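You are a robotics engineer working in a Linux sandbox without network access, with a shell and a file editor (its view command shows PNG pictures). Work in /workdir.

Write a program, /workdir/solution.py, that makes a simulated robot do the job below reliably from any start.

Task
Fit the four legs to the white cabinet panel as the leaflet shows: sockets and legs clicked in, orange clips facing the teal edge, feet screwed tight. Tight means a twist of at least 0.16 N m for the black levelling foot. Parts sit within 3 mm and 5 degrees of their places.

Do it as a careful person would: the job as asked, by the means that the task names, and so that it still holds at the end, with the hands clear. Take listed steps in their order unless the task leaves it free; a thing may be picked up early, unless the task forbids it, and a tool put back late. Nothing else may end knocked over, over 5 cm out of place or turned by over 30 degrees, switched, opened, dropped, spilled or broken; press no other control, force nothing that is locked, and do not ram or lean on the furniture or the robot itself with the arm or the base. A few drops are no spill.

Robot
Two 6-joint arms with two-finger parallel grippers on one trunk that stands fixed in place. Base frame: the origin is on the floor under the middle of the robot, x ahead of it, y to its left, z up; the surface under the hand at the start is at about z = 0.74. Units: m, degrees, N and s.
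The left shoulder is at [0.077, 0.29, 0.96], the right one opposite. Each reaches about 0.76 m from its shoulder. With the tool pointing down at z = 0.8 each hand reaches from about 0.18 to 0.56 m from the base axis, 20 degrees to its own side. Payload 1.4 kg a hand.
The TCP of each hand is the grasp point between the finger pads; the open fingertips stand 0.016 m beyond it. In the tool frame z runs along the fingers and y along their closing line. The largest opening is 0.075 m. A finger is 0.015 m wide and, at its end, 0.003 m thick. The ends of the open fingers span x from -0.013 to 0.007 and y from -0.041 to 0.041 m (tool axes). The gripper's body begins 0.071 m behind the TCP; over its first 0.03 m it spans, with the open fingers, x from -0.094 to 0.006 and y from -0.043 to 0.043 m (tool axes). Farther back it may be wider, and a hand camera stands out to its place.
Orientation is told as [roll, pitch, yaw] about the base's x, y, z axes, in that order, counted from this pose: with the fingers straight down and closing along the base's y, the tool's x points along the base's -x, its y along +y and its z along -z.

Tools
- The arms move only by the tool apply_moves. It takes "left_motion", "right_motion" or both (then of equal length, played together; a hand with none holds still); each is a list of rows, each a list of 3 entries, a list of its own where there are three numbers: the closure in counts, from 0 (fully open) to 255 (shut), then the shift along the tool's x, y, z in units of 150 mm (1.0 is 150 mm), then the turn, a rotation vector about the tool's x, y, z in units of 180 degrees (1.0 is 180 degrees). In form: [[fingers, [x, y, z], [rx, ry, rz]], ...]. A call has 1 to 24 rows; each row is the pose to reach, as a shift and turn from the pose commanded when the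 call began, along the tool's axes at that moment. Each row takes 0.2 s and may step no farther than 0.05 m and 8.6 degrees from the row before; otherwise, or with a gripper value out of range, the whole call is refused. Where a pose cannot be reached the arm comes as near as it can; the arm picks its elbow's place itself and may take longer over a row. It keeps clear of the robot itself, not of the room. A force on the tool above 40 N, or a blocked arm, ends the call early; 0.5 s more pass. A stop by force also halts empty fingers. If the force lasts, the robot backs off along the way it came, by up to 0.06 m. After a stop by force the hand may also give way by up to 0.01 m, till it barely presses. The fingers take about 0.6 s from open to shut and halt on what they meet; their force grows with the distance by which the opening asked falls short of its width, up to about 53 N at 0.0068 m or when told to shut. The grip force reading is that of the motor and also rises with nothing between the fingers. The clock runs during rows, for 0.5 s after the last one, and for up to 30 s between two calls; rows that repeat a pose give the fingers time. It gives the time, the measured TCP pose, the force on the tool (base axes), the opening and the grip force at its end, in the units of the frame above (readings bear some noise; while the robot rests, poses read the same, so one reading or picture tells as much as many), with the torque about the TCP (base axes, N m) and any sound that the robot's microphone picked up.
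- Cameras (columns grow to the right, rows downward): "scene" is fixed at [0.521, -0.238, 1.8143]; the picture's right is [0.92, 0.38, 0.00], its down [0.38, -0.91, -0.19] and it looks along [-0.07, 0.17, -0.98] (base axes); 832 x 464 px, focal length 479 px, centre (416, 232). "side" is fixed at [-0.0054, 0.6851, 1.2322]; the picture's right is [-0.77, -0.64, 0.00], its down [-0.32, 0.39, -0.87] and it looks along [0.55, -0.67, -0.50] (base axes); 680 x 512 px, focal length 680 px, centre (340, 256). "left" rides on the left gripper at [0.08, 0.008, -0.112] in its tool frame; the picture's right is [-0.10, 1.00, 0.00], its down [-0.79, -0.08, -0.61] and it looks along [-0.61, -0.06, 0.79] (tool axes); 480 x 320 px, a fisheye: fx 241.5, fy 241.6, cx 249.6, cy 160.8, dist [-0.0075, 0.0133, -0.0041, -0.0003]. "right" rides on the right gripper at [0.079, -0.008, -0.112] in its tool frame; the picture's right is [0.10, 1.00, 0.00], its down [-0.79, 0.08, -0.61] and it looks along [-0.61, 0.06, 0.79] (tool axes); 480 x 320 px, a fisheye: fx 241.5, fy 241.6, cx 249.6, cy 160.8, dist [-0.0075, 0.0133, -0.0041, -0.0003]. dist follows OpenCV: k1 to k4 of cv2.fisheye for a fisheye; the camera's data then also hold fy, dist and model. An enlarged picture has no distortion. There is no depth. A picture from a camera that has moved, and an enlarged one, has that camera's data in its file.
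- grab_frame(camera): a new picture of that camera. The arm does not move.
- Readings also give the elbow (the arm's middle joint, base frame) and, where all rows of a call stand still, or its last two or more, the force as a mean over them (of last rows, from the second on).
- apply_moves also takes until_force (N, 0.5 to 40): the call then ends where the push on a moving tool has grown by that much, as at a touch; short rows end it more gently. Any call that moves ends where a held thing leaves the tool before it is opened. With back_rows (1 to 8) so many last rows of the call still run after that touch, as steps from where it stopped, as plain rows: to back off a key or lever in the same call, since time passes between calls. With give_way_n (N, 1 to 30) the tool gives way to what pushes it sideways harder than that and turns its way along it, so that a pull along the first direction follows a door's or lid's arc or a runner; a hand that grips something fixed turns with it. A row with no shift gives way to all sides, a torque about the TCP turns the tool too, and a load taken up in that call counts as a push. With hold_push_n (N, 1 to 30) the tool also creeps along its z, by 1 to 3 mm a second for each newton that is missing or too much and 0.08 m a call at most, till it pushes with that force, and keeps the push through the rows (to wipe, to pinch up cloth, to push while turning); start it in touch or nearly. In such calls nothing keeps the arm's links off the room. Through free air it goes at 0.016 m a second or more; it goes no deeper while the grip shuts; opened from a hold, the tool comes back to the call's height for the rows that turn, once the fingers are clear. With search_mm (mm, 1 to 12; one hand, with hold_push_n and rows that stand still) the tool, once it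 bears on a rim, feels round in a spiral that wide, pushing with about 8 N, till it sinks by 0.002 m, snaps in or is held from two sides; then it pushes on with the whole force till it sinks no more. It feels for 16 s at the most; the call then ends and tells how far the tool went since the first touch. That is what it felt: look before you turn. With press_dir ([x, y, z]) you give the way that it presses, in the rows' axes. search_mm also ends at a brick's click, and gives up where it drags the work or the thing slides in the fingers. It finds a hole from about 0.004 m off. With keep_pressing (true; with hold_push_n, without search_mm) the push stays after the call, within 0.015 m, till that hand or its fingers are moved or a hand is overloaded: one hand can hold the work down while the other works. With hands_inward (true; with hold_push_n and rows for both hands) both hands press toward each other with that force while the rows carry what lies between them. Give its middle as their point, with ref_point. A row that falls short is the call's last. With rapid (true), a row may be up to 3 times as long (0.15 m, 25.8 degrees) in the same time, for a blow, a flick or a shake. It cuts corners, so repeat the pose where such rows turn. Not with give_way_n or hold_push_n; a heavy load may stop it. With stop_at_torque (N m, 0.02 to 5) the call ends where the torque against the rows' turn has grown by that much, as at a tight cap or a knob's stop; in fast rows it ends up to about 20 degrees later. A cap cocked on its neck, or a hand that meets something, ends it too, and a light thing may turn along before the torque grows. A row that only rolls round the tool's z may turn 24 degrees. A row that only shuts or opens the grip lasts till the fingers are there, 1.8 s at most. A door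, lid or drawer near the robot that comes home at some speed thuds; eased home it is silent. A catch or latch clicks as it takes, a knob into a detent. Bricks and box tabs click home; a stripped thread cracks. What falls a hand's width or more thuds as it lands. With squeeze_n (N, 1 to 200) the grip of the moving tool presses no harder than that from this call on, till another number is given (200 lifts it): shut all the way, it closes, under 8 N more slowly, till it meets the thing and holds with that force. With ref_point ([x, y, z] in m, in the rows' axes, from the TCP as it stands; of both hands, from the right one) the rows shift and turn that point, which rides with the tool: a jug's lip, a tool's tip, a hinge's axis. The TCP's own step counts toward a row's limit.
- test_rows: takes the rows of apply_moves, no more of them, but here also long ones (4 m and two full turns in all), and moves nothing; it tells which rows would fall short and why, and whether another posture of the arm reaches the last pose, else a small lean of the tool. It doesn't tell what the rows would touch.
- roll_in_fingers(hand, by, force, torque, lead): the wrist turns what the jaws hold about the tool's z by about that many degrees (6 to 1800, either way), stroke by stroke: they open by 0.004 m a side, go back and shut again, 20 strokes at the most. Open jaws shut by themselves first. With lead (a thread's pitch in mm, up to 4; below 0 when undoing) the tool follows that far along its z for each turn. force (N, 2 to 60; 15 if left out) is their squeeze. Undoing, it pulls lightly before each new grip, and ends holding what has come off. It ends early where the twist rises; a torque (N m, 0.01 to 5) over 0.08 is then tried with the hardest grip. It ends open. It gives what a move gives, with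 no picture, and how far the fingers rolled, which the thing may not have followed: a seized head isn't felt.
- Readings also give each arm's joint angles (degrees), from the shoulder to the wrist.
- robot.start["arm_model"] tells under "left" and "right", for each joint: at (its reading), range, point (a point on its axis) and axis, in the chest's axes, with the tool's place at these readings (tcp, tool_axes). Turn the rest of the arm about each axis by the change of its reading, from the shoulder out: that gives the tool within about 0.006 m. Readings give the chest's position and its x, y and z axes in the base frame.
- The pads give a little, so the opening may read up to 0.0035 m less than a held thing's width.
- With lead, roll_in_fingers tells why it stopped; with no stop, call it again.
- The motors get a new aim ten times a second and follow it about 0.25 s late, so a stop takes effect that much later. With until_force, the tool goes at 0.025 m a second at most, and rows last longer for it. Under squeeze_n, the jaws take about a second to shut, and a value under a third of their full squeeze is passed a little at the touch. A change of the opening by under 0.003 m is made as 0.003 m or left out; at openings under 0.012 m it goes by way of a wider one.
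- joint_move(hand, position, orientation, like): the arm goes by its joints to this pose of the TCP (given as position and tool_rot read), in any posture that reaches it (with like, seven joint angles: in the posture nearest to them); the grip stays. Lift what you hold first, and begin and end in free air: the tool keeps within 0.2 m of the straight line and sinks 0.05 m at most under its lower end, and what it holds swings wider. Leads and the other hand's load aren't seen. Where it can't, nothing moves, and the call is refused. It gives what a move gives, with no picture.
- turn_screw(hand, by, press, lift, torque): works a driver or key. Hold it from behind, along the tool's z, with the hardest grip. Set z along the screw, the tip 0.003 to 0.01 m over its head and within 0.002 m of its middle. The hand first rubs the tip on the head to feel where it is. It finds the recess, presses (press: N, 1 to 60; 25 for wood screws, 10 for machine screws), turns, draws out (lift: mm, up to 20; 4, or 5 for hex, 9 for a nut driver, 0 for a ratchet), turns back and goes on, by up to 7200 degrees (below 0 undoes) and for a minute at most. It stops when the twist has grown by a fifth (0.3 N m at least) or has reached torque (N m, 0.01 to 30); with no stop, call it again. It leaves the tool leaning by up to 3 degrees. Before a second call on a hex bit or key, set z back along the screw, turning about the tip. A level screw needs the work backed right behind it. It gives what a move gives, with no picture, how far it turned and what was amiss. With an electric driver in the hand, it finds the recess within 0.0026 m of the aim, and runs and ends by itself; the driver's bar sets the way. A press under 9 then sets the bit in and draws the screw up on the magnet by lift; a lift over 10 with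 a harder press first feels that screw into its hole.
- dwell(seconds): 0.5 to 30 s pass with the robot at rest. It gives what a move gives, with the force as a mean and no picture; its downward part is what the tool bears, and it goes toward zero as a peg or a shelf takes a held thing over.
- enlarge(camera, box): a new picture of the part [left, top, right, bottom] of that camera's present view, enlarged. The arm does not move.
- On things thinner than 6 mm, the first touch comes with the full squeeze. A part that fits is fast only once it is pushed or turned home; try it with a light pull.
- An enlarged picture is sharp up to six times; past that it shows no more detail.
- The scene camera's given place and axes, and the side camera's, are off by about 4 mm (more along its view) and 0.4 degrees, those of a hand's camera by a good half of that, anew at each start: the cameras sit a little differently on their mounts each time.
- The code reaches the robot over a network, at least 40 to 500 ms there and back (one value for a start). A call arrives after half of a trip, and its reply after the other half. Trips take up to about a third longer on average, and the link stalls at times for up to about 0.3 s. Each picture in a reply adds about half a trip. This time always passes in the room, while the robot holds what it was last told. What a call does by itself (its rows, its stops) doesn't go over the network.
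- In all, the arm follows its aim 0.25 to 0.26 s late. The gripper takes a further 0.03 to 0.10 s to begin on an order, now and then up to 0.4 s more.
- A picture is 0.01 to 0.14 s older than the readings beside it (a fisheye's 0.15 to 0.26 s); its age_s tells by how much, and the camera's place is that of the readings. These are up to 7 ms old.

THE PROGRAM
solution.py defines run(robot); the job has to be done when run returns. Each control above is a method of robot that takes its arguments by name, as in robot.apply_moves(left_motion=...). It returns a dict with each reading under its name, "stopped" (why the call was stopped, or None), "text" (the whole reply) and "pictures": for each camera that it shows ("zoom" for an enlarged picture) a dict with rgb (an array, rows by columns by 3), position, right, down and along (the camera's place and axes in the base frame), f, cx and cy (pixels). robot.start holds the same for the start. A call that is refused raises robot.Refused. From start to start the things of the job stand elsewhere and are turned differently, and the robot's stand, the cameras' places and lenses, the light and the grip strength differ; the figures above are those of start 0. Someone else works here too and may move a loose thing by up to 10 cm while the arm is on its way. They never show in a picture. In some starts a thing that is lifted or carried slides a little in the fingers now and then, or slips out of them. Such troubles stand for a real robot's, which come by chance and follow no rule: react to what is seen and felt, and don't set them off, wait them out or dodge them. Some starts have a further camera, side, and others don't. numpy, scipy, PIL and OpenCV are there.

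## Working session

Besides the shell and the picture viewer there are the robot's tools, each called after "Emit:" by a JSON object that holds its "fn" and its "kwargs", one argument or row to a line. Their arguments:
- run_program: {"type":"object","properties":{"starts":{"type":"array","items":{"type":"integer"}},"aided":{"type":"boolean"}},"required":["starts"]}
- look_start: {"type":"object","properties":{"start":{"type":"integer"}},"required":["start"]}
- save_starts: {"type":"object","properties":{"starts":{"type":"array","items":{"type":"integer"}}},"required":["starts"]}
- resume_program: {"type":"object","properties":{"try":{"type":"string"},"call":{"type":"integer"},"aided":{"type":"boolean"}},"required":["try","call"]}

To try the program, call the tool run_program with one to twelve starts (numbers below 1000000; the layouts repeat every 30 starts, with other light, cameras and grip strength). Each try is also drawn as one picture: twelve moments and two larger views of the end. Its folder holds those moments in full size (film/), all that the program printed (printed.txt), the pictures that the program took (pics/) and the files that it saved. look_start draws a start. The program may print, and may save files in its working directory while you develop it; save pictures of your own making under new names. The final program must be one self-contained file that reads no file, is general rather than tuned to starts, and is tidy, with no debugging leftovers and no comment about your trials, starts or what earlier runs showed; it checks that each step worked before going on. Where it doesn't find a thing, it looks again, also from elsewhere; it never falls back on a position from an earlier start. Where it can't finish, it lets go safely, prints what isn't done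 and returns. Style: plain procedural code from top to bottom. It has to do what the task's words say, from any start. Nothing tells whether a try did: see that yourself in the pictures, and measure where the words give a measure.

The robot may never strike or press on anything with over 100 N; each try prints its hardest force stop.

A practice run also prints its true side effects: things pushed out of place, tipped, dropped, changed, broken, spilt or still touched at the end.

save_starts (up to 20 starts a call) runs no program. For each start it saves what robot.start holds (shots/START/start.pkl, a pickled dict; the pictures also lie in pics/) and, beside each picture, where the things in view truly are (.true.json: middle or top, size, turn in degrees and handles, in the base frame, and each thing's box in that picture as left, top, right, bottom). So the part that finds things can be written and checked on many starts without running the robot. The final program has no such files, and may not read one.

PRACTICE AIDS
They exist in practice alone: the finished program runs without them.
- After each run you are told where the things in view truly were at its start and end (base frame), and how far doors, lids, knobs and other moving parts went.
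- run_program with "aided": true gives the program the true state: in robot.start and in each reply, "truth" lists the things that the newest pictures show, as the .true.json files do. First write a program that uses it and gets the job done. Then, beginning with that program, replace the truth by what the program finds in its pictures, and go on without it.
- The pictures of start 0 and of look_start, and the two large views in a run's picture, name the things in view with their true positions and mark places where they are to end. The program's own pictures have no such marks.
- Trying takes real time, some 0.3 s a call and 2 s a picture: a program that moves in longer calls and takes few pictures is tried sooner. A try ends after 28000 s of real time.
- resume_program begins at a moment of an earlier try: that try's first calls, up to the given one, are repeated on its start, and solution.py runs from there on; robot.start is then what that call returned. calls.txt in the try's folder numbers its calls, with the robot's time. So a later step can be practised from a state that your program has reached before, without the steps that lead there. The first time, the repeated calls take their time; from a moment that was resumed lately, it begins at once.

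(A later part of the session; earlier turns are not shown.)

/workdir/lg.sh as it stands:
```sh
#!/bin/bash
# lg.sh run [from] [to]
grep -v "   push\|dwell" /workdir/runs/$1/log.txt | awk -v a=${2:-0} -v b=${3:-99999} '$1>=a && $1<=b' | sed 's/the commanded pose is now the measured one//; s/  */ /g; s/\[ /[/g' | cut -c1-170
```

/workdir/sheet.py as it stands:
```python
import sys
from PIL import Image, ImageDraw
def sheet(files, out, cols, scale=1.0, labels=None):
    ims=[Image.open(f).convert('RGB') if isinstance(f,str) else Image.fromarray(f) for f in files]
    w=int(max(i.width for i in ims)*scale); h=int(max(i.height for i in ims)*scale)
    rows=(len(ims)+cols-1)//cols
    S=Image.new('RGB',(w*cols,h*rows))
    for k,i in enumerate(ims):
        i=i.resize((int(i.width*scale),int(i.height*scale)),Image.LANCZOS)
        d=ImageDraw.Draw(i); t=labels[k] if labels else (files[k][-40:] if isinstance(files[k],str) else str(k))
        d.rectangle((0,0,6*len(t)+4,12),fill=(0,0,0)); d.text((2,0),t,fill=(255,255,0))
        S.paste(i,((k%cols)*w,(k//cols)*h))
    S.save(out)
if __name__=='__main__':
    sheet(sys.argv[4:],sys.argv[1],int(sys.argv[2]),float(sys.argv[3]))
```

```bash
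cd /workdir; ./lg.sh 051_start187; python sheet.py v/a.png 4 0.9 runs/051_start187/z_*at.jpg runs/051_start187/z_*hand.jpg
```

```text
200 survey ccffffllll panel [356.9 -30.1] 179.7 off [2.9 0.9 0. ]
200 STEP ('leg', 0) t 11
200 plan left 11.4 [180.8 97.1 755.8] tilt 90 stage [395.4 15.4]
204 look_at share 0.94 found 155 moved [-2.9 -0.5 2.6] 1deg err[-3. 0.7 2.4] tilt 91/90
206 look_at share 0.92 found 124 moved [0. -0.7 -0.5] 2deg err[-3. 0. 1.9] tilt 92/90
211 steer 5 [-1. 1.3 2.9] 0.5deg lag [-0.3 1.4 0.6 -1.9 0.1 0.9]
215 steer 4 [-1. -1.2 0.5] 0.5deg lag [0.4 -0.4 0.3 -0.3 -1.7 -0.2]
216 shut 0.0304 tilt 45
217 steer 1 [3. 0.9 -2.1] 0.6deg lag [0.1 -0.6 -0.2 0.7 -0.2 0.2]
218 steer 1 [-0.4 -0.1 -0.4] 0.3deg lag [0.2 -0.4 -0.6 1. -0.1 0.2]
220 in_hand share 1.00 found 90 moved [2. 0.7 0.5] [-0. -2.9 0.1] err[-0.6 -0.4 0.9] tilt 87/86
221 steer 1 [-0.5 -0.3 -0.9] 0.2deg lag [-0.1 0.3 -0.4 -0.2 -0.6 -0.3]
222 steer 1 [0.1 1.7 2.6] 0.4deg lag [0.1 0.8 0.2 -0.7 -0.3 0.1]
224 steer 1 [-0.9 1.6 -2.4] 0.8deg lag [-0.1 -0.8 0.1 -0.3 0.2 -0. ]
224 plan left 1.0 [360. -20. 774.] tilt 90 
227 look_at share 0.48 found 143 moved [6.3 -1.2 0.6] 2deg err[0.4 2.9 0.6] tilt 90/90
227 PRINT Setback: the leg is not where it was.
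227 via persist > fit_part > pick > approach > look_at
236 survey ccffffllll panel [356.9 -30.1] 179.7 off [2.9 0.9 0. ]
236 STEP ('leg', 0) t 87
236 END t 87
```

View /workdir/v/a.png

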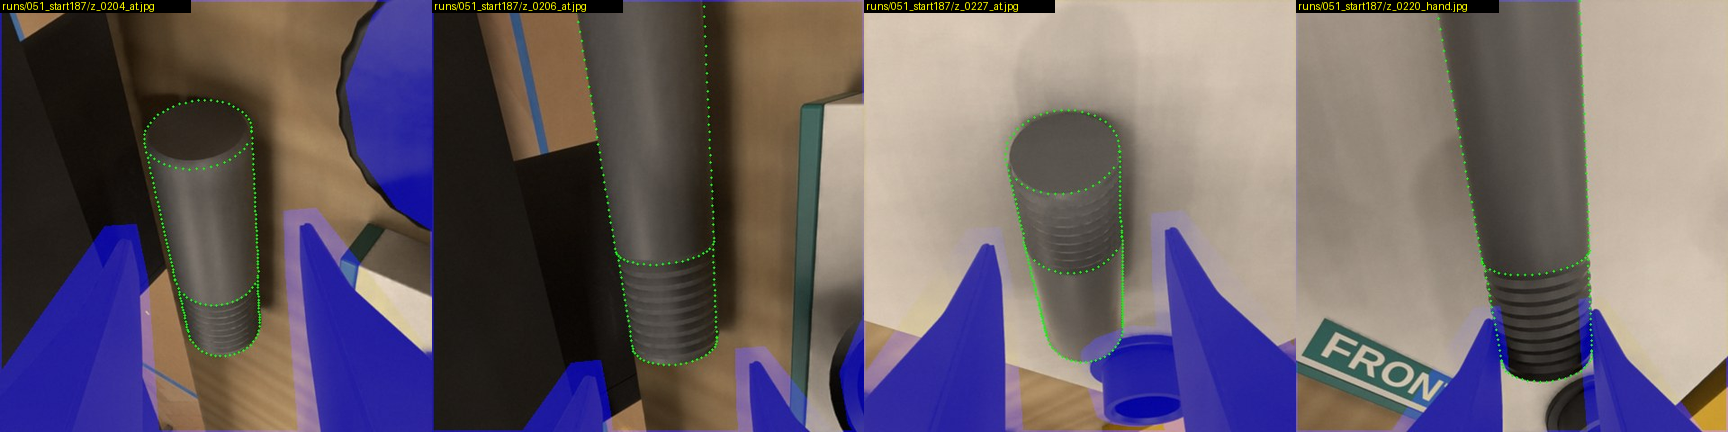

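```bash
cd /workdir && wc -l src/*.py && cat mk.sh && cat src/a_core.py
```

```text
   328 src/a_core.py
   122 src/b_shapes.py
   409 src/c_vision.py
   390 src/d_plan.py
   804 src/e_job.py
   171 src/z_dev.py
  2224 total
#!/bin/bash
# mk.sh [python lines]: dev build;  mk.sh final: plain build
cd /workdir
if [ "$1" = final ]; then cat src/[a-y]_*.py > solution.py; else cat src/[a-z]_*.py > solution.py; echo "$1" >> solution.py; fi
python -c "import ast;ast.parse(open('solution.py').read())" && wc -l solution.py
"""Fit four legs to the cabinet panel: sockets, legs, clips, feet.

Poses are 4 x 4 matrices in the base frame; lengths are in m and angles in rad.
"""
import cv2
import numpy as np
from scipy.optimize import least_squares
from scipy.spatial.transform import Rotation

DEG = np.pi / 180
TABLE, TABLE_WIDTH = 0.74, 0.794
UP = np.array([0.0, 0.0, 1.0])
HANDS = ("left", "right")

# What the program knows at present; run() fills these in.
JOB = {}
ARM = {}


class Setback(Exception):
    """A step did not work out and has to be tried anew."""


# ---------------------------------------------------------------- poses

def shift(x=0.0, y=0.0, z=0.0):
    steps = np.stack(np.broadcast_arrays(x, y, z), -1)
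    pose = np.tile(np.eye(4), steps.shape[:-1] + (1, 1))
    pose[..., :3, 3] = steps
    return pose


def spin(axis, angle):
    i, j = {"x": (1, 2), "y": (2, 0), "z": (0, 1)}[axis]
    pose = np.tile(np.eye(4), np.shape(angle) + (1, 1))
    pose[..., i, i] = pose[..., j, j] = np.cos(angle)
    pose[..., j, i] = np.sin(angle)
    pose[..., i, j] = -np.sin(angle)
    return pose


def pose_of(vector):
    """The pose for a shift and a rotation vector."""
    pose = shift(*vector[:3])
    pose[:3, :3] = Rotation.from_rotvec(vector[3:]).as_matrix()
    return pose


def vector_of(pose):
    return np.concatenate([pose[..., :3, 3], Rotation.from_matrix(pose[..., :3, :3]).as_rotvec()], -1)


def inverse(pose):
    return np.linalg.inv(pose)


def carry(pose, points):
    """Points given in a frame, seen from outside it."""
    return np.asarray(points) @ np.swapaxes(pose[..., :3, :3], -1, -2) + (
        pose[..., None, :3, 3] if np.ndim(points) > 1 else pose[..., :3, 3])


def length(vectors):
    return np.linalg.norm(vectors, axis=-1)


def unit(vectors):
    return vectors / np.maximum(length(vectors), 1e-12)[..., None]


def wrap(angle):
    return (angle + np.pi) % (2 * np.pi) - np.pi


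def heading(pose):
    return np.arctan2(pose[1, 0], pose[0, 0])


def tilt_of(pose):
    """In degrees."""
    return np.arccos(np.clip(pose[2, 2], -1, 1)) / DEG


def pointing(azimuth, tilt):
    """Fingers down, then swung toward the azimuth by tilt, which lowers the hand's camera."""
    return spin("z", azimuth) @ spin("y", np.pi - tilt)


# ---------------------------------------------------------------- the arms

SHOULDER = {"left": np.array([0.06, 0.3, 0.96]), "right": np.array([0.06, -0.3, 0.96])}
SHOULDER_LINK, UPPER_ARM, FOREARM, WRIST_LINK, ELBOW_BEND = 0.02, 0.264, 0.2523, 0.074, 13.76 * DEG
TOOL = shift(0.044, 0, 0.1663)
JOINT_AXES = (2, 1, 1, 1, 0, 2)
JOINT_LOW = np.array([-140, -84, 24, -85, -85, -115]) * DEG
JOINT_HIGH = np.array([140, 114, 171, 85, 85, 115]) * DEG
LINK_MASS = np.array([1.47, 0.98, 0.47, 0.4, 0.7])
STIFFNESS = np.array([80.0, 80.0, 80.0, 10.0, 10.0, 10.0])
SAG = np.array([0.03, 0.03, 0.1, 0.28, 0.25, 0.2]) * DEG
FRICTION = np.array([0.12, 0.38, 0.3, 0.28, 0.2, 0.17]) * DEG
# Spread of an arm's errors: joint zeros, sag, place of the shoulder, place of the camera.
ERROR_SPREAD = np.concatenate([
    np.array([1, 1, 1, 4, 2, 4]) * DEG, np.array([0.001, 0.02, 0.04, 0.08, 0.08, 0.001]) * DEG,
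    [0.015, 0.01, 0.01, 0.5 * DEG, DEG, 0.01 * DEG], [0.002, 0.002, 0.004], [0.25 * DEG] * 3])
FULL_GAP = 0.075


def links(hand, q):
    """The frames of the six joints and of the tool."""
    q = np.moveaxis(q, -1, 0)
    steps = [shift(*SHOULDER[hand]) @ spin("z", q[0]), shift(SHOULDER_LINK) @ spin("y", q[1]),
             shift(z=UPPER_ARM) @ spin("y", q[2] - ELBOW_BEND), shift(z=FOREARM) @ spin("y", q[3] + ELBOW_BEND),
             shift(z=WRIST_LINK) @ spin("x", q[4]), spin("z", q[5]), TOOL]
    frames = [steps[0]]
    for step in steps[1:]:
        frames.append(frames[-1] @ step)
    return np.stack(frames, -3)


def joints(hand, tool):
    """Joint angles for tool poses; out of reach, the elbow comes out straight and so beyond its range."""
    x, y, z = np.moveaxis((tool @ inverse(TOOL))[..., :3, 3] - SHOULDER[hand], -1, 0)
    pan = np.arctan2(y, x)
    turned = spin("z", -pan) @ tool
    pitch = np.arctan2(turned[..., 0, 2], turned[..., 2, 2]) % (2 * np.pi)
    wrist = spin("y", -pitch) @ turned
    out, up = np.hypot(x, y) - SHOULDER_LINK - WRIST_LINK * np.sin(pitch), z - WRIST_LINK * np.cos(pitch)
    elbow = np.arccos(np.clip((out**2 + up**2 - UPPER_ARM**2 - FOREARM**2) / (2 * UPPER_ARM * FOREARM), -1, 1))
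    lift = np.arctan2(out, up) - np.arctan2(FOREARM * np.sin(elbow), UPPER_ARM + FOREARM * np.cos(elbow))
    return np.stack([pan, lift, elbow + ELBOW_BEND, pitch - lift - elbow - ELBOW_BEND,
                     np.arctan2(-wrist[..., 1, 2], wrist[..., 2, 2]),
                     np.arctan2(-wrist[..., 0, 1], wrist[..., 0, 0])], -1)


def slack(q):
    """How far the joints are from the ends of their ranges."""
    return np.minimum(q - JOINT_LOW, JOINT_HIGH - q).min(-1)


def torques(frames, point, force):
    """Joint torques from a force at a point."""
    axes = np.stack([frames[..., j, :3, axis] for j, axis in enumerate(JOINT_AXES)], -2)
    return (axes * np.cross(point[..., None, :] - frames[..., :6, :3, 3], force)).sum(-1)


def sag(hand, q, errors):
    frames = links(hand, q)
    at, tool = frames[..., :3, 3], frames[..., 5, :, :]
    middles = [(at[..., k, :] + at[..., k + 1, :]) / 2 for k in (1, 2, 3)]
    middles += [carry(tool, (0, 0, 0.02)), carry(tool, (0.012, 0, 0.08))]
    load = sum(torques(frames, middle, -9.81 * mass * UP) * (np.arange(6) <= k + 1)
               for k, (middle, mass) in enumerate(zip(middles, LINK_MASS)))
    return load * (SAG + errors[6:12])


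def mount(hand, errors):
    return shift(*SHOULDER[hand]) @ pose_of(errors[12:18]) @ shift(*-SHOULDER[hand])


def true_links(hand, q, errors=None):
    """Where the arm truly is when its motors read q."""
    errors = ARM[hand]["errors"] if errors is None else errors
    return mount(hand, errors) @ links(hand, q + errors[:6] + sag(hand, q, errors))


def motor_angles(hand, tool, force=None, point=(0, 0, 0)):
    """What to tell the motors so that the tool truly gets there and presses with that force at that point of it.

    For a pose out of reach, all angles lie far beyond their ranges.
    """
    errors = ARM[hand]["errors"]
    q = joints(hand, inverse(mount(hand, errors)) @ tool)
    aim = q - errors[:6] - sag(hand, q, errors)
    if force is not None:
        frames = links(hand, q)
        aim += torques(frames, carry(frames[..., 6, :, :], point), force) * (1 / STIFFNESS + SAG)
    return np.where(q[..., 2:3] > ELBOW_BEND + 1e-6, aim, -np.pi)


# ---------------------------------------------------------------- talking to the robot

def ask(control, **arguments):
    """Call the robot and keep its latest readings and what it heard."""
    reply = getattr(JOB["robot"], control)(**arguments)
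    if "left_position" in reply:
        JOB["readings"] = reply
    JOB["snaps"] += "snap" in str(reply.get("heard", ""))
    return reply


def reading(hand, name):
    return np.array(JOB["readings"][f"{hand}_{name}"])


def read_pose(hand):
    pose = shift(*reading(hand, "position"))
    pose[:3, :3] = Rotation.from_euler("xyz", reading(hand, "tool_rot"), degrees=True).as_matrix()
    return pose @ pointing(0, 0)


def read_angles(hand):
    return joints(hand, read_pose(hand))


def tool_pose(hand):
    return true_links(hand, read_angles(hand))[6]


def small_steps(hand, waypoints, pace):
    """Joint angles, one set a row, along straight lines in joint space through the waypoints."""
    rows, last = [], ARM[hand]["aim"]
    for q in waypoints:
        poses = links(hand, np.linspace(last, q, 13))[:, 6]
        moves = vector_of(inverse(poses[:-1]) @ poses[1:])
        count = 12 * max(length(moves[:, :3]).max() / 0.047, length(moves[:, 3:]).max() / (8.2 * DEG)) / pace
        rows += list(np.linspace(last, q, max(int(np.ceil(count)), 1) + 1)[1:])
        last = q
    return rows


def drive(hand, waypoints, pace=1.0, rest=0, **options):
    """Move through the waypoints (motor angles). Returns why the arm stopped early, or None."""
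    arm = ARM[hand]
    if slack(np.array(waypoints)).min() < -30 * DEG:
        raise Setback(f"the {hand} arm does not reach there")
    todo = small_steps(hand, np.clip(waypoints, JOINT_LOW, JOINT_HIGH), pace)
    todo += todo[-1:] * rest
    while todo:
        moves = vector_of(inverse(links(hand, arm["aim"])[6]) @ links(hand, np.array(todo[:24]))[:, 6])
        count = int(np.argmax(np.append(length(moves[:, 3:]) > 170 * DEG, True)))
        rows = [[arm["fingers"], (move[:3] / 0.15).tolist(), (move[3:] / np.pi).tolist()] for move in moves[:count]]
        reply = ask("apply_moves", **{hand + "_motion": rows}, **options)
        trouble = reply["stopped"] or next((key for key in reply if "out of reach" in key), None)
        if trouble:
            # The aim that rows count from is now unknown, so set it anew.
            joint_move(hand, np.clip(read_angles(hand), JOINT_LOW + DEG / 4, JOINT_HIGH - DEG / 4))
            return trouble
        arm["aim"], todo = todo[count - 1], todo[count:]
    return None


def move(hand, waypoints, pace=1.0, rest=0):
    trouble = drive(hand, waypoints, pace, rest)
    if trouble:
        raise Setback(f"the {hand} arm stopped: {trouble}")


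def set_fingers(hand, gap):
    """Open to that gap, or with 0 shut with the full force."""
    counts = int(round(255 * (1 - gap / FULL_GAP)))
    if counts != ARM[hand]["fingers"]:
        ARM[hand]["fingers"] = counts
        drive(hand, [ARM[hand]["aim"]], rest=3)


def gap_of(hand):
    return float(reading(hand, "finger_gap"))


def joint_move(hand, q):
    pose = links(hand, q)[6]
    angles = Rotation.from_matrix((pose @ pointing(0, 0))[:3, :3]).as_euler("xyz", degrees=True)
    reply = ask("joint_move", hand=hand, position=pose[:3, 3].tolist(), orientation=angles.tolist())
    ARM[hand]["aim"] = read_angles(hand) if reply["stopped"] else q


# ---------------------------------------------------------------- pictures

def camera_pose(picture):
    pose = shift(*picture["position"])
    pose[:3, :3] = np.array([picture["right"], picture["down"], picture["along"]]).T
    return pose


def view_of(picture, pose):
    return {"rgb": np.asarray(picture["rgb"], np.float32), "pose": pose, "f": picture["f"],
            "centre": np.array([picture["cx"], picture["cy"]]), "hidden": []}


def project(view, points):
    seen = carry(inverse(view["pose"]), points)
    return seen[..., :2] / np.maximum(seen[..., 2:], 1e-3) * view["f"] + view["centre"]


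def sample(image, pixels):
    """Image values at pixel positions of shape (rows, columns, 2)."""
    pixels = (pixels - 0.5).astype(np.float32)
    return cv2.remap(image, pixels[..., 0], pixels[..., 1], cv2.INTER_LINEAR, borderMode=cv2.BORDER_REPLICATE)


def within(view, pixels, margin=2):
    return ((pixels > margin) & (pixels < np.array(view["rgb"].shape[1::-1]) - margin)).all(-1)


def scene_view(box=None):
    if box is None:
        picture = ask("grab_frame", camera="scene")["pictures"]["scene"]
    else:
        picture = ask("enlarge", camera="scene", box=[int(round(edge)) for edge in box])["pictures"]["zoom"]
    return view_of(picture, shift(z=JOB["scene_lift"]) @ camera_pose(picture))


def fisheye_pixels(hand, tool, points):
    lens = ARM[hand]["lens"]
    seen = carry(inverse(tool @ ARM[hand]["camera"]), points)
    return unit(seen[..., :2]) * np.arctan2(length(seen[..., :2]), seen[..., 2])[..., None] * lens[0] + lens[1:]


def hand_view(hand, points, margin=8):
    """An enlarged picture from the hand's camera that takes in these points, taken with the arm at rest."""
    arm = ARM[hand]
    for _ in range(4):
        tool = tool_pose(hand)
        pixels = fisheye_pixels(hand, tool, points)
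        low = np.clip(pixels.min(0) - margin, (70, 0), (350, 240))
        high = np.clip(pixels.max(0) + margin, low + 80, (430, 320))
        picture = ask("enlarge", camera=hand, box=[int(edge) for edge in (*low, *high)])["pictures"]["zoom"]
        on_camera = inverse(read_pose(hand) @ arm["camera"]) @ camera_pose(picture)
        if length(on_camera[:3, 3]) < 0.003:
            break
        ask("dwell", seconds=1.0)
    view = view_of(picture, tool @ arm["camera"] @ pose_of(arm["errors"][18:]) @ on_camera)
    view["on_camera"] = on_camera
    for side in (-1, 1):
        finger = [(x, side * (gap_of(hand) / 2 + y), z) for x, z, thick in FINGER for y in (-0.002, thick + 0.002)]
        view["hidden"].append(project(view, carry(tool, finger)))
    view["hidden"].append(project(view, carry(tool, box_corners(GRIPPER_BODY))))
    return view
```

```bash
cd /workdir && cat src/b_shapes.py && cat src/c_vision.py
```

```text
# ---------------------------------------------------------------- shapes

# Tubes round the z axis: inner radius, outer radius, bottom, top. Boxes: two opposite corners.
TUBES = {
    "socket": [(0, 0.0073, 0, 0.012), (0, 0.0275, 0.012, 0.016), (0.0175, 0.0217, 0.016, 0.040)],
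    "leg": [(0, 0.016, 0, 0.064), (0, 0.0155, 0.064, 0.100)],
    "clip": [(0.0168, 0.022, 0, 0.016)],
    "foot": [(0.0168, 0.021, 0, 0.024), (0, 0.0278, 0.024, 0.034)],
    "shoulder": [(0, 0.06, -0.1, 0.065)],
    "mast": [(0, 0.06, 0.8, 1.8)],
}
BOXES = {
    "clip": [((0.021, -0.006, 0, 0.036, 0.006, 0.016)), ((0.036, -0.022, 0, 0.040, 0.022, 0.016))],
    "panel": [(-0.12, -0.15, -0.018, 0.126, 0.15, 0)],
    "rack": [(-0.032, -0.078, -0.016, 0.032, 0.078, 0)],
    "leaflet": [(0, -0.21, -0.02, 0.3, 0.21, 0)],
    "beam": [(-0.08, -0.43, 0.80, 0.165, 0.43, 0.872)],
    "table": [(-2, -2, -1, 2, 2, 0)],
    "cabinet": [(0.1, -1, -0.5, 1.2, -0.015, 0.185)],
}
BODY = [{"kind": "beam", "pose": np.eye(4)}, {"kind": "mast", "pose": np.eye(4)}] + [
    {"kind": "shoulder", "pose": shift(*SHOULDER[hand])} for hand in HANDS]
HEIGHT = {"socket": 0.040, "leg": 0.100, "clip": 0.016, "foot": 0.034, "panel": 0, "beam": 0.872}
NEEDED = {"socket": 4, "leg": 4, "clip": 2, "foot": 4}
PITCH = 0.004
# The tilts at which a part can come to rest, and at which it may lean on something after a fall.
RESTS = {"socket": (0, 29, 104, 180), "leg": (90, 0), "clip": (0,), "foot": (0, 74, 180)}
LEANS = {"socket": range(15, 180, 25), "leg": (65, 78, 102, 115), "clip": (-20, 20), "foot": range(15, 180, 25)}
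# The panel's frame lies in the middle of its white top, with x toward the teal edge.
PANEL_TOP = TABLE + 0.018
HOLES = np.array([(x, y, 0) for x in (-0.075, 0.075) for y in (-0.105, 0.105)])
# Corners of a finger in the tool frame: x, z and its thickness there.
FINGER = ((0.008, 0.018, 0.003), (-0.009, 0.018, 0.003), (0.008, -0.072, 0.024), (-0.094, -0.052, 0.024))
FINGERTIP = np.array([(x, y, 0.016) for x in (-0.008, 0.007) for y in (-0.003, 0.003)])
GRIPPER_BODY = (-0.1, -0.06, -0.105, 0.012, 0.06, -0.069)
CAMERA_TILT = 38 * DEG


def circle(radius, z, count):
    angles = np.arange(count) * 2 * np.pi / count
    return np.stack([radius * np.cos(angles), radius * np.sin(angles), np.full(count, z)], -1)


def box_corners(box):
    return np.array([(box[i], box[j], box[k]) for i in (0, 3) for j in (1, 4) for k in (2, 5)])


def hull_points(kind, count=12):
    """Points that span a thing."""
    rings = [circle(outer, z, count) for _, outer, *ends in TUBES.get(kind, []) for z in ends]
    return np.concatenate(rings + [box_corners(box) for box in BOXES.get(kind, [])])


def outline(thing):
    return carry(thing["pose"], hull_points(thing["kind"]))


def middle(kind, pose):
    return carry(pose, (0, 0, HEIGHT[kind] / 2))


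def distance(kind, points):
    """How far points in a thing's own frame lie outside it."""
    radius, z = np.hypot(points[..., 0], points[..., 1]), points[..., 2]
    excesses = [np.stack([np.maximum(radius - outer, (inner or -1) - radius), np.maximum(low - z, z - high)], -1)
                for inner, outer, low, high in TUBES.get(kind, [])]
    excesses += [np.maximum(np.array(box[:3]) - points, points - box[3:]) for box in BOXES.get(kind, [])]
    return np.min([length(np.maximum(excess, 0)) + np.minimum(excess.max(-1), 0) for excess in excesses], 0)


def first_hit(kind, eye, rays):
    """How far unit rays from the eye go till they meet a thing, in its own frame."""
    rays = np.where(np.abs(rays) < 1e-9, 1e-9, rays)
    flat = (rays[:, :2] ** 2).sum(1)
    nearest = -rays[:, :2] @ eye[:2] / flat
    passing = eye[:2] @ eye[:2] - nearest**2 * flat
    hits = []
    for inner, outer, low, high in TUBES.get(kind, []):
        bore, body = (np.sqrt(np.maximum(radius**2 - passing, 0) / flat) for radius in (inner, outer - 5e-5))
        ends = (np.array([[low + 5e-5], [high - 5e-5]]) - eye[2]) / rays[:, 2]
        enter, leave = np.maximum(ends.min(0), nearest - body), np.minimum(ends.max(0), nearest + body)
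        enter = np.where(np.abs(enter - nearest) < bore, nearest + bore, enter)
        hits.append(np.where(enter < leave, enter, np.inf))
    for box in BOXES.get(kind, []):
        ends = (np.reshape(box, (2, 1, 3)) + [[[5e-5]], [[-5e-5]]] - eye) / rays
        enter, leave = ends.min(0).max(1), ends.max(0).min(1)
        hits.append(np.where(enter < leave, enter, np.inf))
    return np.min(hits, 0)


def lines(ends, spacing):
    """Points and directions along straight edges."""
    points, ways = [], []
    for start, end in np.array(ends, float).reshape(-1, 2, 3):
        count = max(int(length(end - start) / spacing), 1)
        points.append(start + (end - start) * (np.arange(count)[:, None] + 0.5) / count)
        ways.append(np.tile(unit(end - start), (count, 1)))
    return points, ways


def edges(kind, eye, spacing):
    """Points and directions along a thing's sharp edges and, as seen from the eye, its round sides."""
    if kind == "panel":
        corners = [(-0.12, -0.15, 0), (0.12, -0.15, 0), (0.12, 0.15, 0), (-0.12, 0.15, 0)]
        points, ways = lines([(corners[k - 1], corners[k]) for k in range(4)], spacing)
        ring = circle(0.0077, 0, 20)
        return points + [hole + ring for hole in HOLES], ways + [unit(np.cross(ring, UP))] * 4
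    ends, rings = [], []
    for inner, outer, low, high in TUBES.get(kind, []):
        rings += [circle(radius, z, int(2 * np.pi * radius / spacing))
                  for radius in (inner, outer) for z in (low, high)
                  if radius and not any(other[1] > outer and z in other[2:] for other in TUBES[kind])]
        for side in (-1, 1):
            angle = np.arctan2(eye[1], eye[0]) + side * np.arccos(outer / max(length(eye[:2]), outer))
            ends += [(outer * np.cos(angle), outer * np.sin(angle), z) for z in (low, high)]
    for box in BOXES.get(kind, []):
        corners = box_corners(box)
        ends += [corners[n] for k in range(8) for bit in (1, 2, 4) if not k & bit for n in (k, k + bit)]
    points, ways = lines(ends, spacing)
    return points + rings, ways + [unit(np.cross(UP, ring)) for ring in rings]


# ---------------------------------------------------------------- fitting shapes to pictures

def tones(view, kind):
    """Three images: one that is higher on this kind of thing than around it, the brightness, and their scale."""
    key = kind if kind in ("panel", "clip") else "grey"
    if key not in view:
        rgb = cv2.GaussianBlur(view["rgb"], (0, 0), 0.6)
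        mix = {"panel": (0.3, 0, 0.7), "clip": (1.6, -2.4, 0), "grey": (-2.5, 0, 1.6)}[key]
        view[key] = rgb @ np.float32(mix), rgb.sum(2), cv2.blur(rgb.mean(2), (7, 7)) + 25
    return view[key]


def hide(view, things):
    """Leave out of later fits the parts of the picture that these things cover."""
    covered = [project(view, 1.04 * points - 0.04 * points.mean(0)) for points in map(outline, things)
               if carry(inverse(view["pose"]), points.mean(0))[2] > 0.05]
    mask = np.zeros(view["rgb"].shape[:2], np.uint8)
    for pixels in view["hidden"] + covered:
        cv2.fillConvexPoly(mask, cv2.convexHull(np.clip(pixels, -3000, 3000).astype(np.int32)), 1)
    view["open"] = 1 - cv2.dilate(mask, np.ones((5, 5))).astype(np.float32)
    view["open"][[0, 1, -2, -1]] = view["open"][:, [0, 1, -2, -1]] = 0


def pixel_size(view, point):
    return length(point - view["pose"][:3, 3]) / view["f"]


def visible_edges(view, kind, pose, spacing):
    """Edge points in view, their pixels, the normals there (outward on the outline) and which are outline."""
    eye = carry(inverse(pose), view["pose"][:3, 3])
    points, ways = map(np.concatenate, edges(kind, eye, spacing))
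    rays = unit(points - eye)
    across = np.cross(rays, ways)
    keep, across = length(across) > 0.2, unit(across)
    outer = np.ones(len(points), bool)
    if kind != "panel":
        def free(offset):
            return np.isinf(first_hit(kind, eye, unit(points + offset * across - eye)))
        near = 3.5 * pixel_size(view, pose[:3, 3])
        ahead, behind = free(0.0001), free(-0.0002)
        outer = ahead != behind
        keep &= (first_hit(kind, eye, rays) > length(points - eye) - 0.0005) & (outer | ~(free(near) | free(-near)))
        across[behind] *= -1
    world = carry(pose, points[keep])
    pixels = project(view, world)
    normals = unit(project(view, carry(pose, (points + 1e-4 * ways)[keep])) - pixels)[:, ::-1] * (1, -1)
    outward = project(view, carry(pose, (points + 1e-4 * across)[keep])) - pixels
    normals *= np.sign((normals * outward).sum(1))[:, None]
    shown = carry(inverse(view["pose"]), world)[:, 2] > 0.03
    return world[shown], pixels[shown], normals[shown], outer[keep][shown]


def edge_steps(view, kind, pixels, normals, outer, half):
    """The step in tone across each edge point, at several places of each.

    A grey part may be lighter or darker than what lies behind it, unless that is known to be the table.
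    """
    tone, light = (sample(image, pixels - half * normals[:, None]) - sample(image, pixels + half * normals[:, None])
                   for image in tones(view, kind)[:2])
    if kind not in ("panel", "clip"):
        plain = on_table(on_ray(view, pixels.mean(1), TABLE), 0.004) & view.get("plain", True)
        tone = np.where(plain[:, None], tone, np.hypot(tone, 0.25 * light))
    return np.where(outer[:, None], tone, np.abs(light)) * sample(view["open"], pixels)


def rough_match(view, kind, pose, reach):
    """Slide a thing level within reach to where the picture bears it out best. Returns the pose and its merit."""
    _, pixels, normals, outer = visible_edges(view, kind, pose, 0.005)
    if len(pixels) < 8:
        return pose, 0.0
    step = max(0.002, reach / 17)
    grid = np.arange(-reach, reach + 1e-6, step)
    slides = np.stack(np.meshgrid(grid, grid, [0.0]), -1).reshape(-1, 3)
    centre = middle(kind, pose)
    moved = pixels[:, None] + project(view, centre + slides) - project(view, centre)
    steps = edge_steps(view, kind, moved, normals, outer, max(0.8 * step / pixel_size(view, centre), 1.3))
    merits = (np.clip(steps / sample(tones(view, kind)[2], moved) / 0.35, -0.3, 1) - 0.3).sum(0)
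    return shift(*slides[merits.argmax()]) @ pose, merits.max()


def fit(view, kind, pose, spread, reaches, axes=np.eye(3)):
    """Refine a pose on the picture's edges, searching ever nearer (reaches, in m).

    The spread tells how far it may be off in shift and turn, along these axes. Returns the pose, the
    share of the visible outline that was found, how many points that outline has, and a merit.
    """
    centre = middle(kind, pose)
    size, frame = pixel_size(view, centre), shift(*centre)
    frame[:3, :3] = axes
    start, change, prior = inverse(frame) @ pose, np.zeros(6), np.diag(1 / np.square(spread))
    result = {"kind": kind, "pose": pose, "share": 0.0, "outline": 0, "merit": -99.0}
    for reach in reaches:
        reach = max(reach / size, 2.0)
        points, pixels, normals, outer = visible_edges(view, kind, pose, 0.004 if kind == "panel" else 0.002)
        if len(points) < 8:
            return result
        offsets = np.arange(-np.ceil(reach), np.ceil(reach) + 0.1, 0.5)
        places = pixels[:, None] + offsets[:, None] * normals[:, None]
        steps = np.maximum(edge_steps(view, kind, places, normals, outer, 1.0), 0)
        best = (np.sqrt(steps) * np.exp(-0.5 * (offsets / reach) ** 2)).argmax(1)
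        around = np.clip(best[:, None] + np.arange(-3, 4), 0, len(offsets) - 1)
        peaks = np.take_along_axis(steps, around, 1)
        strength = peaks.max(1) / sample(tones(view, kind)[2], pixels[:, None])[:, 0]
        peaks = np.maximum(peaks - 0.5 * peaks.max(1, keepdims=True), 0) + 1e-9
        misses = (peaks * offsets[around]).sum(1) / peaks.sum(1)
        shown = sample(view["open"], pixels[:, None])[:, 0] > 0.99
        trust = np.clip(strength / 0.12 - 0.5, 0, 1) * np.where(outer, 1, 0.3) * shown
        slopes = np.stack([((project(view, points + 1e-5 * axis) - pixels) * normals).sum(1) / 1e-5
                           for axis in axes.T], 1)
        slopes = np.hstack([slopes, np.cross(carry(inverse(frame), points) - change[:3], slopes)])
        step = np.zeros(6)
        for scale in (reach, reach / 2, reach / 3, reach / 4):
            weights = trust / (scale**2 + (misses - slopes @ step) ** 2)
            information = slopes.T * weights @ slopes / 3
            step = np.linalg.solve(information + prior, slopes.T * weights @ misses / 3 - prior @ change)
        change = change + step
        pose = frame @ pose_of(change) @ start
        found = trust * (np.abs(misses - slopes @ step) < max(0.0007 / size, 1.4))
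    count = max((outer & shown).sum(), 1)
    merit = found[outer].sum() - 0.5 * count + (found / 0.3 - 0.45)[~outer & shown].sum() * 0.5
    return {"kind": kind, "pose": pose, "share": found[outer].sum() / count, "outline": count, "merit": merit}


# ---------------------------------------------------------------- finding things

def support(point):
    """The height of what lies under a point: the panel, a rack or the table."""
    for thing in JOB["fixtures"] + [JOB["panel"]]:
        local = carry(inverse(thing["pose"]), point) * (1, 1, 0)
        if thing["kind"] in ("panel", "rack") and distance(thing["kind"], local) <= 0:
            return thing["pose"][2, 3], thing["kind"]
    return TABLE, "table"


def resting(kind, point, tilt, azimuth):
    """The pose of a part that rests at that tilt with its middle over the point."""
    pose = spin("z", azimuth) @ spin("y", tilt * DEG) @ shift(z=-HEIGHT[kind] / 2)
    height, under = support(point)
    sunk = 0.012 if (kind, tilt, under) == ("socket", 0, "rack") else 0
    return shift(point[0], point[1], height - sunk - carry(pose, hull_points(kind))[:, 2].min()) @ pose


def on_ray(view, pixels, z):
    """The points at height z that show at these pixels."""
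    rays = np.insert((pixels - view["centre"]) / view["f"], 2, 1, -1) @ view["pose"][:3, :3].T
    return view["pose"][:3, 3] + rays * (z - view["pose"][2, 3]) / np.minimum(rays[..., 2:], -1e-3)


def end_for_end(leg):
    return leg @ shift(z=HEIGHT["leg"]) @ spin("y", np.pi)


def ridges(view, leg):
    """How plainly the ridges of a thread show at the top of a leg with this pose."""
    eye = carry(inverse(leg), view["pose"][:3, 3])
    around, z = np.meshgrid(np.arctan2(eye[1], eye[0]) + np.linspace(-0.8, 0.8, 7), np.linspace(0.069, 0.097, 57),
                            indexing="ij")
    pixels = project(view, carry(leg, np.stack([0.0155 * np.cos(around), 0.0155 * np.sin(around), z], -1)))
    shades = np.diff(np.log(sample(tones(view, "leg")[1], pixels) + 30)) * sample(view["open"], pixels)[:, 1:]
    return np.abs(shades @ (np.hanning(56) * np.exp(2j * np.pi * z[0, 1:] / PITCH))).mean()


def thread_up(view, leg, guesses):
    """Turn a leg's pose so that its top is the threaded end. A guess is overruled only by plain ridges."""
    alike = [guess[:3, 2] @ leg[:3, 2] for guess in guesses if abs(guess[:3, 2] @ leg[:3, 2]) > 0.7]
    leg = end_for_end(leg) if sum(alike) < 0 else leg
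    bar = 3 * ridges(view, leg) + 0.1 if alike else ridges(view, leg)
    return end_for_end(leg) if ridges(view, end_for_end(leg)) > bar else leg


def best_fit(view, kind, point, reach, guesses, tilts):
    """The best fit of a part of this kind near the point, lying at one of these tilts or posed as guessed."""
    trials = []
    for tilt in tilts:
        turns = 24 if kind == "clip" else 1 if tilt % 180 == 0 else 18 if kind == "leg" else 12
        for azimuth in np.arange(turns) * (np.pi if kind == "leg" else 2 * np.pi) / turns:
            height = middle(kind, resting(kind, point, tilt, azimuth))[2]
            pose = resting(kind, on_ray(view, project(view, point), height), tilt, azimuth)
            trials.append((*rough_match(view, kind, pose, reach), tilt))
    trials.sort(key=lambda trial: -trial[1])
    ranked = [trial[2] for trial in trials]
    spread = (0.005, 0.005, 0.0015, 0.06, 0.06, 0.2) if tilts == RESTS[kind] else (0.005, 0.005, 0.004, 0.2, 0.2, 0.2)
    reaches = (0.004, 0.003, 0.002, 0.001, 0.001)
    parts = [fit(view, kind, rough_match(view, kind, pose, share * reach)[0], spread, reaches)
             for pose in guesses for share in (0, 0.3, 1)]
    for rank, (pose, _, tilt) in enumerate(trials):
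        if rank < 2 or ranked.index(tilt) == rank and rank < 16:
            parts.append(fit(view, kind, pose, spread, reaches))
            parts[-1]["merit"] -= 18 * (tilt == 180)
    return max(parts, key=lambda part: part["merit"])


def turned_like(kind, pose, other):
    """A part's pose with its middle where it is, but turned as the other pose."""
    return shift(*middle(kind, pose) - middle(kind, other)) @ other


def match(view, kind, point, reach, guesses=()):
    """Find a part of this kind near the point. A hand's camera also finds one in deep shade, or one that leans."""
    part = best_fit(view, kind, point, reach, guesses, RESTS[kind])
    for other, tilts in ((dict(view, plain=False), RESTS[kind]), (view, LEANS[kind])):
        if "on_camera" in view and part["share"] < 0.8:
            trial = best_fit(other, kind, point, reach, guesses, tilts)
            agrees = length(outline(trial).mean(0) - outline(part).mean(0)) < 0.004
            if trial["merit"] > max(part["merit"] + 10, 30) and trial["share"] > (0.7 if agrees else 0.88):
                part = trial
    if kind == "foot" and tilt_of(part["pose"]) < 9:
        upright = turned_like(kind, part["pose"], np.eye(4))
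        part["pose"] = fit(view, kind, upright, (0.005, 0.005, 0.0015, 0.003, 0.003, 0.2), (0.002, 0.001))["pose"]
    if kind == "leg":
        part["pose"] = thread_up(view, part["pose"], guesses)
    return part


def blobs(view, mask, smallest, largest):
    """Points on the table where the mask is thickest, within these radii."""
    depth = cv2.distanceTransform(mask.astype(np.uint8), cv2.DIST_L2, 5)
    points = []
    while len(points) < 60:
        row, column = np.unravel_index(depth.argmax(), depth.shape)
        point = on_ray(view, np.array([column, row]) + 0.5, TABLE + 0.018)
        radius = depth[row, column]
        if radius < max(smallest / pixel_size(view, point), 2):
            break
        if radius * pixel_size(view, point) < largest:
            points.append(point)
        cv2.circle(depth, (int(column), int(row)), int(1.6 * radius) + 1, 0, -1)
    return points


def is_seen(part):
    return part["share"] > 0.55 and part["share"] * part["outline"] > 45


def filling(view, mask, part):
    """How much of a part's inside the mask takes up."""
    centre = middle(part["kind"], part["pose"])
    points = centre + np.multiply.outer((0.3, 0.5, 0.7), carry(part["pose"], hull_points(part["kind"])) - centre)
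    shown = sample(view["open"], project(view, points))
    return (sample(mask.astype(np.float32), project(view, points)) * shown).sum() / max(shown.sum(), 1)


def covers(thing, point):
    """Whether a point lies in a thing, or among the props behind the leaflet."""
    kind, local = thing["kind"], carry(inverse(thing["pose"]), point)
    if kind == "leaflet":
        return local[2] < 0.006 and abs(local[1]) < 0.24
    return distance(kind, local) < 0.006 or kind in RESTS and length(local - HEIGHT[kind] / 2 * UP) < 0.025


def count_of(kind, place):
    return sum(part["kind"] == kind for part in JOB[place])


def parts_in(view, known):
    """The loose parts in a picture, beside the things known already."""
    hide(view, known)
    red, green, blue = cv2.split(np.log(cv2.GaussianBlur(view["rgb"], (0, 0), 1.2) + 10))
    pixels = np.stack(np.meshgrid(*map(np.arange, red.shape[::-1])), -1)
    table = on_table(on_ray(view, pixels, TABLE + 0.018), -0.005) & (view["open"] > 0)
    if table.sum() < 2000:
        return []
    wood = np.percentile((red - blue)[table], 65)
    is_wood = table & (np.abs(red - blue - wood) < 0.1)
    darkness = np.median(red[is_wood]) - red
    grey = (wood - red + blue + 0.25 * np.clip(darkness - 0.5, 0, 1) > 0.28) & (darkness > -0.1) & (green - red < 0.2)
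    orange = (table & (red - green > np.median((red - green)[is_wood]) + 0.26)).astype(np.uint8)
    for contour in cv2.findContours(orange, cv2.RETR_EXTERNAL, cv2.CHAIN_APPROX_SIMPLE)[0]:
        cv2.fillConvexPoly(orange, cv2.convexHull(contour), 1)
    found = []
    for kinds, mask, smallest in ((("clip",), orange > 0, 0.008), (("socket", "foot", "leg"), grey, 0.012)):
        kinds = [kind for kind in kinds if count_of(kind, "fitted") < NEEDED[kind]]
        for point in blobs(view, mask & table, smallest, 0.036) if kinds else ():
            if any(covers(part, point) for part in found):
                continue
            part = max((match(view, kind, point, 0.034 if kind == "leg" else 0.014) for kind in kinds),
                       key=lambda part: part["merit"])
            point = middle(part["kind"], part["pose"])
            is_new = on_table(point, -0.02) and not any(covers(other, point) for other in found + known)
            if is_new and is_seen(part) and part["share"] * filling(view, mask, part) > 0.42:
                found.append(part)
    return found


def find_board(view, likeness, corners, xs, ys, turns):
    """Where a flat thing with these corners stands out most among the places given: contrast and pose."""
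    points, ways = map(np.concatenate, lines([(corners[k - 1], corners[k]) for k in range(4)], 0.03))
    inward = corners.mean(0) - points
    inward = 0.008 * unit(inward - ways * (inward * ways).sum(1, keepdims=True))
    x, y = (grid.ravel() for grid in np.meshgrid(xs, ys))
    best = (-1.0, None)
    for turn in turns * DEG:
        poses = shift(x, y) @ spin("z", turn)
        inner, outer = (project(view, carry(poses, points + side * inward)) for side in (1, -1))
        steps = np.clip(sample(likeness, inner) - sample(likeness, outer), -0.2, 0.4) * within(view, outer)
        if steps.mean(1).max() > best[0]:
            best = steps.mean(1).max(), poses[steps.mean(1).argmax()]
    return best


def top_corners(kind):
    return box_corners(BOXES[kind][0])[[1, 3, 7, 5]]


def find_panel(view):
    """Find the white panel anywhere before the robot, and which of its long edges is the teal one."""
    corners = top_corners("panel") + PANEL_TOP * UP
    contrast, pose = find_board(view, np.log(tones(view, "panel")[0] + 25), corners, np.arange(0.25, 0.75, 0.008),
                                np.arange(-0.3, 0.3, 0.008), np.arange(0, 180, 4))
    pose = shift(z=PANEL_TOP) @ pose
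    label = np.stack(np.meshgrid(np.linspace(0.095, 0.125, 9), np.linspace(-0.04, 0.04, 15), 0.0), -1)[:, :, 0]
    teal = [np.diff(np.log(sample(view["rgb"], project(view, carry(pose, label * (side, 1, 1)))) + 10))[..., 0].mean()
            for side in (1, -1)]
    move_panel(pose @ spin("z", np.pi * (teal[1] > teal[0])))
    hide(view, JOB["fitted"])
    panel = fit(view, "panel", JOB["panel"]["pose"], (0.01, 0.01, 0.01, 0.003, 0.003, 0.1),
                (0.012, 0.008, 0.005, 0.003, 0.002, 0.001))
    if panel["share"] < 0.6 or abs(teal[1] - teal[0]) < 0.05:
        raise Setback("the panel is not to be seen")
    move_panel(panel["pose"])


def move_panel(pose):
    """Take this as the panel's pose, set level, with all that is fitted to it."""
    pose = shift(pose[0, 3], pose[1, 3], PANEL_TOP) @ spin("z", heading(pose))
    change = pose @ inverse(JOB["panel"]["pose"])
    for thing in JOB["fitted"] + [JOB["panel"]]:
        thing["pose"] = change @ thing["pose"]


def find_table(view):
    """The x of the table's front edge and the y of its left and right edges; it is darker beyond them."""
    x, y = JOB["panel"]["pose"][:2, 3]
    xs, ys = np.arange(x + 0.2, 0.12, -0.002), np.arange(y - 0.52, y + 0.52, 0.002)
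    pixels = project(view, np.stack(np.meshgrid(xs, ys, TABLE, indexing="ij"), -1)[:, :, 0])
    green = np.ma.array(np.log(sample(view["rgb"], pixels)[..., 1] + 10), mask=sample(view["open"], pixels) < 0.99)

    def drops(image):
        steps = np.ma.sort(image[:, :-9] - np.ma.maximum(image[:, 3:-6], image[:, 9:]), 0)
        usual = steps[steps.count(0) * 7 // 10, np.arange(steps.shape[1])].filled(0)
        return np.pad(np.clip(usual, 0, 0.3) * (steps.count(0) > 40), (1, 8))

    span = round(TABLE_WIDTH / 0.002)
    right = np.argmax(drops(green[:200])[span:] + drops(green[:200, ::-1])[::-1][:-span])
    fronts = drops(green[:, right:right + span].T) * (xs < x - 0.13)
    return xs[np.argmax(np.append(fronts[:-1] > 0.14, True))], ys[right + span], ys[right]


def on_table(point, inset):
    front, left, right = JOB["table"]
    return (point[..., 0] > front + inset) & (point[..., 0] < 0.9) & (
        point[..., 1] < left - inset) & (point[..., 1] > right + inset)


def find_fixtures(view):
    """The racks, the leaflet, the table and the cabinet along its right edge."""
    x, y = JOB["panel"]["pose"][:2, 3]
    fixtures = []
    red, green, blue = cv2.split(np.log(cv2.GaussianBlur(view["rgb"], (0, 0), 1.5) + 10))
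    for side in (-1, 1):
        contrast, pose = find_board(view, green - blue, top_corners("rack") + (TABLE + 0.016) * UP,
                                    x + np.arange(-0.2, 0.2, 0.005), y + side * np.arange(0.14, 0.36, 0.005),
                                    np.arange(0, 180, 4))
        if contrast > 0.2:
            fixtures.append({"kind": "rack", "pose": shift(z=TABLE + 0.016) @ pose})
    lean = shift(z=TABLE) @ spin("y", -60 * DEG)
    paper = cv2.morphologyEx(blue - red + 0.3 * blue, cv2.MORPH_CLOSE, np.ones((5, 5)))
    contrast, pose = find_board(view, paper, carry(lean, top_corners("leaflet")), x + np.arange(0.12, 0.42, 0.006),
                                y + np.arange(-0.25, 0.25, 0.008), np.arange(-24, 25, 2))
    fixtures.append({"kind": "leaflet", "pose": pose @ lean})
    hide(view, fixtures + [JOB["panel"]])
    JOB["table"] = find_table(view)
    return fixtures + [{"kind": "table", "pose": shift(z=TABLE)},
                       {"kind": "cabinet", "pose": shift(0, JOB["table"][2], TABLE)}]


def find_trunk(view):
    """The robot's own trunk as the scene camera has it, which is off by as much as all else that it sees."""
    hide(view, [])
    beam = fit(dict(view, plain=False), "beam", np.eye(4), (0.008, 0.008, 1e-4, 1e-4, 1e-4, 0.004),
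               (0.016, 0.012, 0.008, 0.005, 0.003))
    return [dict(thing, pose=beam["pose"] @ thing["pose"]) for thing in BODY]


def sharp_scene(whole):
    """The scene camera's picture, pieced together from enlarged ones where the work lies."""
    size = np.array(whole["rgb"].shape[1::-1])
    zoom = min((whole["pose"][2, 3] - TABLE) / whole["f"] / 0.001, 6)
    view = {"rgb": cv2.resize(whole["rgb"], None, fx=zoom, fy=zoom), "pose": whole["pose"], "f": whole["f"] * zoom,
            "centre": whole["centre"] * zoom, "hidden": []}
    points = np.stack(np.meshgrid(np.arange(0.1, 0.9, 0.02), np.arange(-0.7, 0.7, 0.02), TABLE), -1).reshape(-1, 3)
    pixels = project(whole, points[on_table(points, -0.06)])
    pixels, tile = pixels[within(whole, pixels)], size / zoom
    low, high = pixels.min(0), pixels.max(0)
    starts = [np.linspace(first, max(last - span, first), int((last - first) / span) + 1)
              for first, last, span in zip(low, high, tile)]
    for corner in np.stack(np.meshgrid(*starts), -1).reshape(-1, 2):
        if ((pixels > corner) & (pixels < corner + tile)).all(1).any():
            paste(view, scene_view([*corner, *np.minimum(corner + tile, size)]))
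    return view


def paste(view, piece):
    scale = view["f"] / piece["f"]
    offset = view["centre"] - 0.5 - scale * (piece["centre"] - 0.5)
    cv2.warpAffine(piece["rgb"], np.c_[scale * np.eye(2), offset], view["rgb"].shape[1::-1], view["rgb"],
                   borderMode=cv2.BORDER_TRANSPARENT)
```

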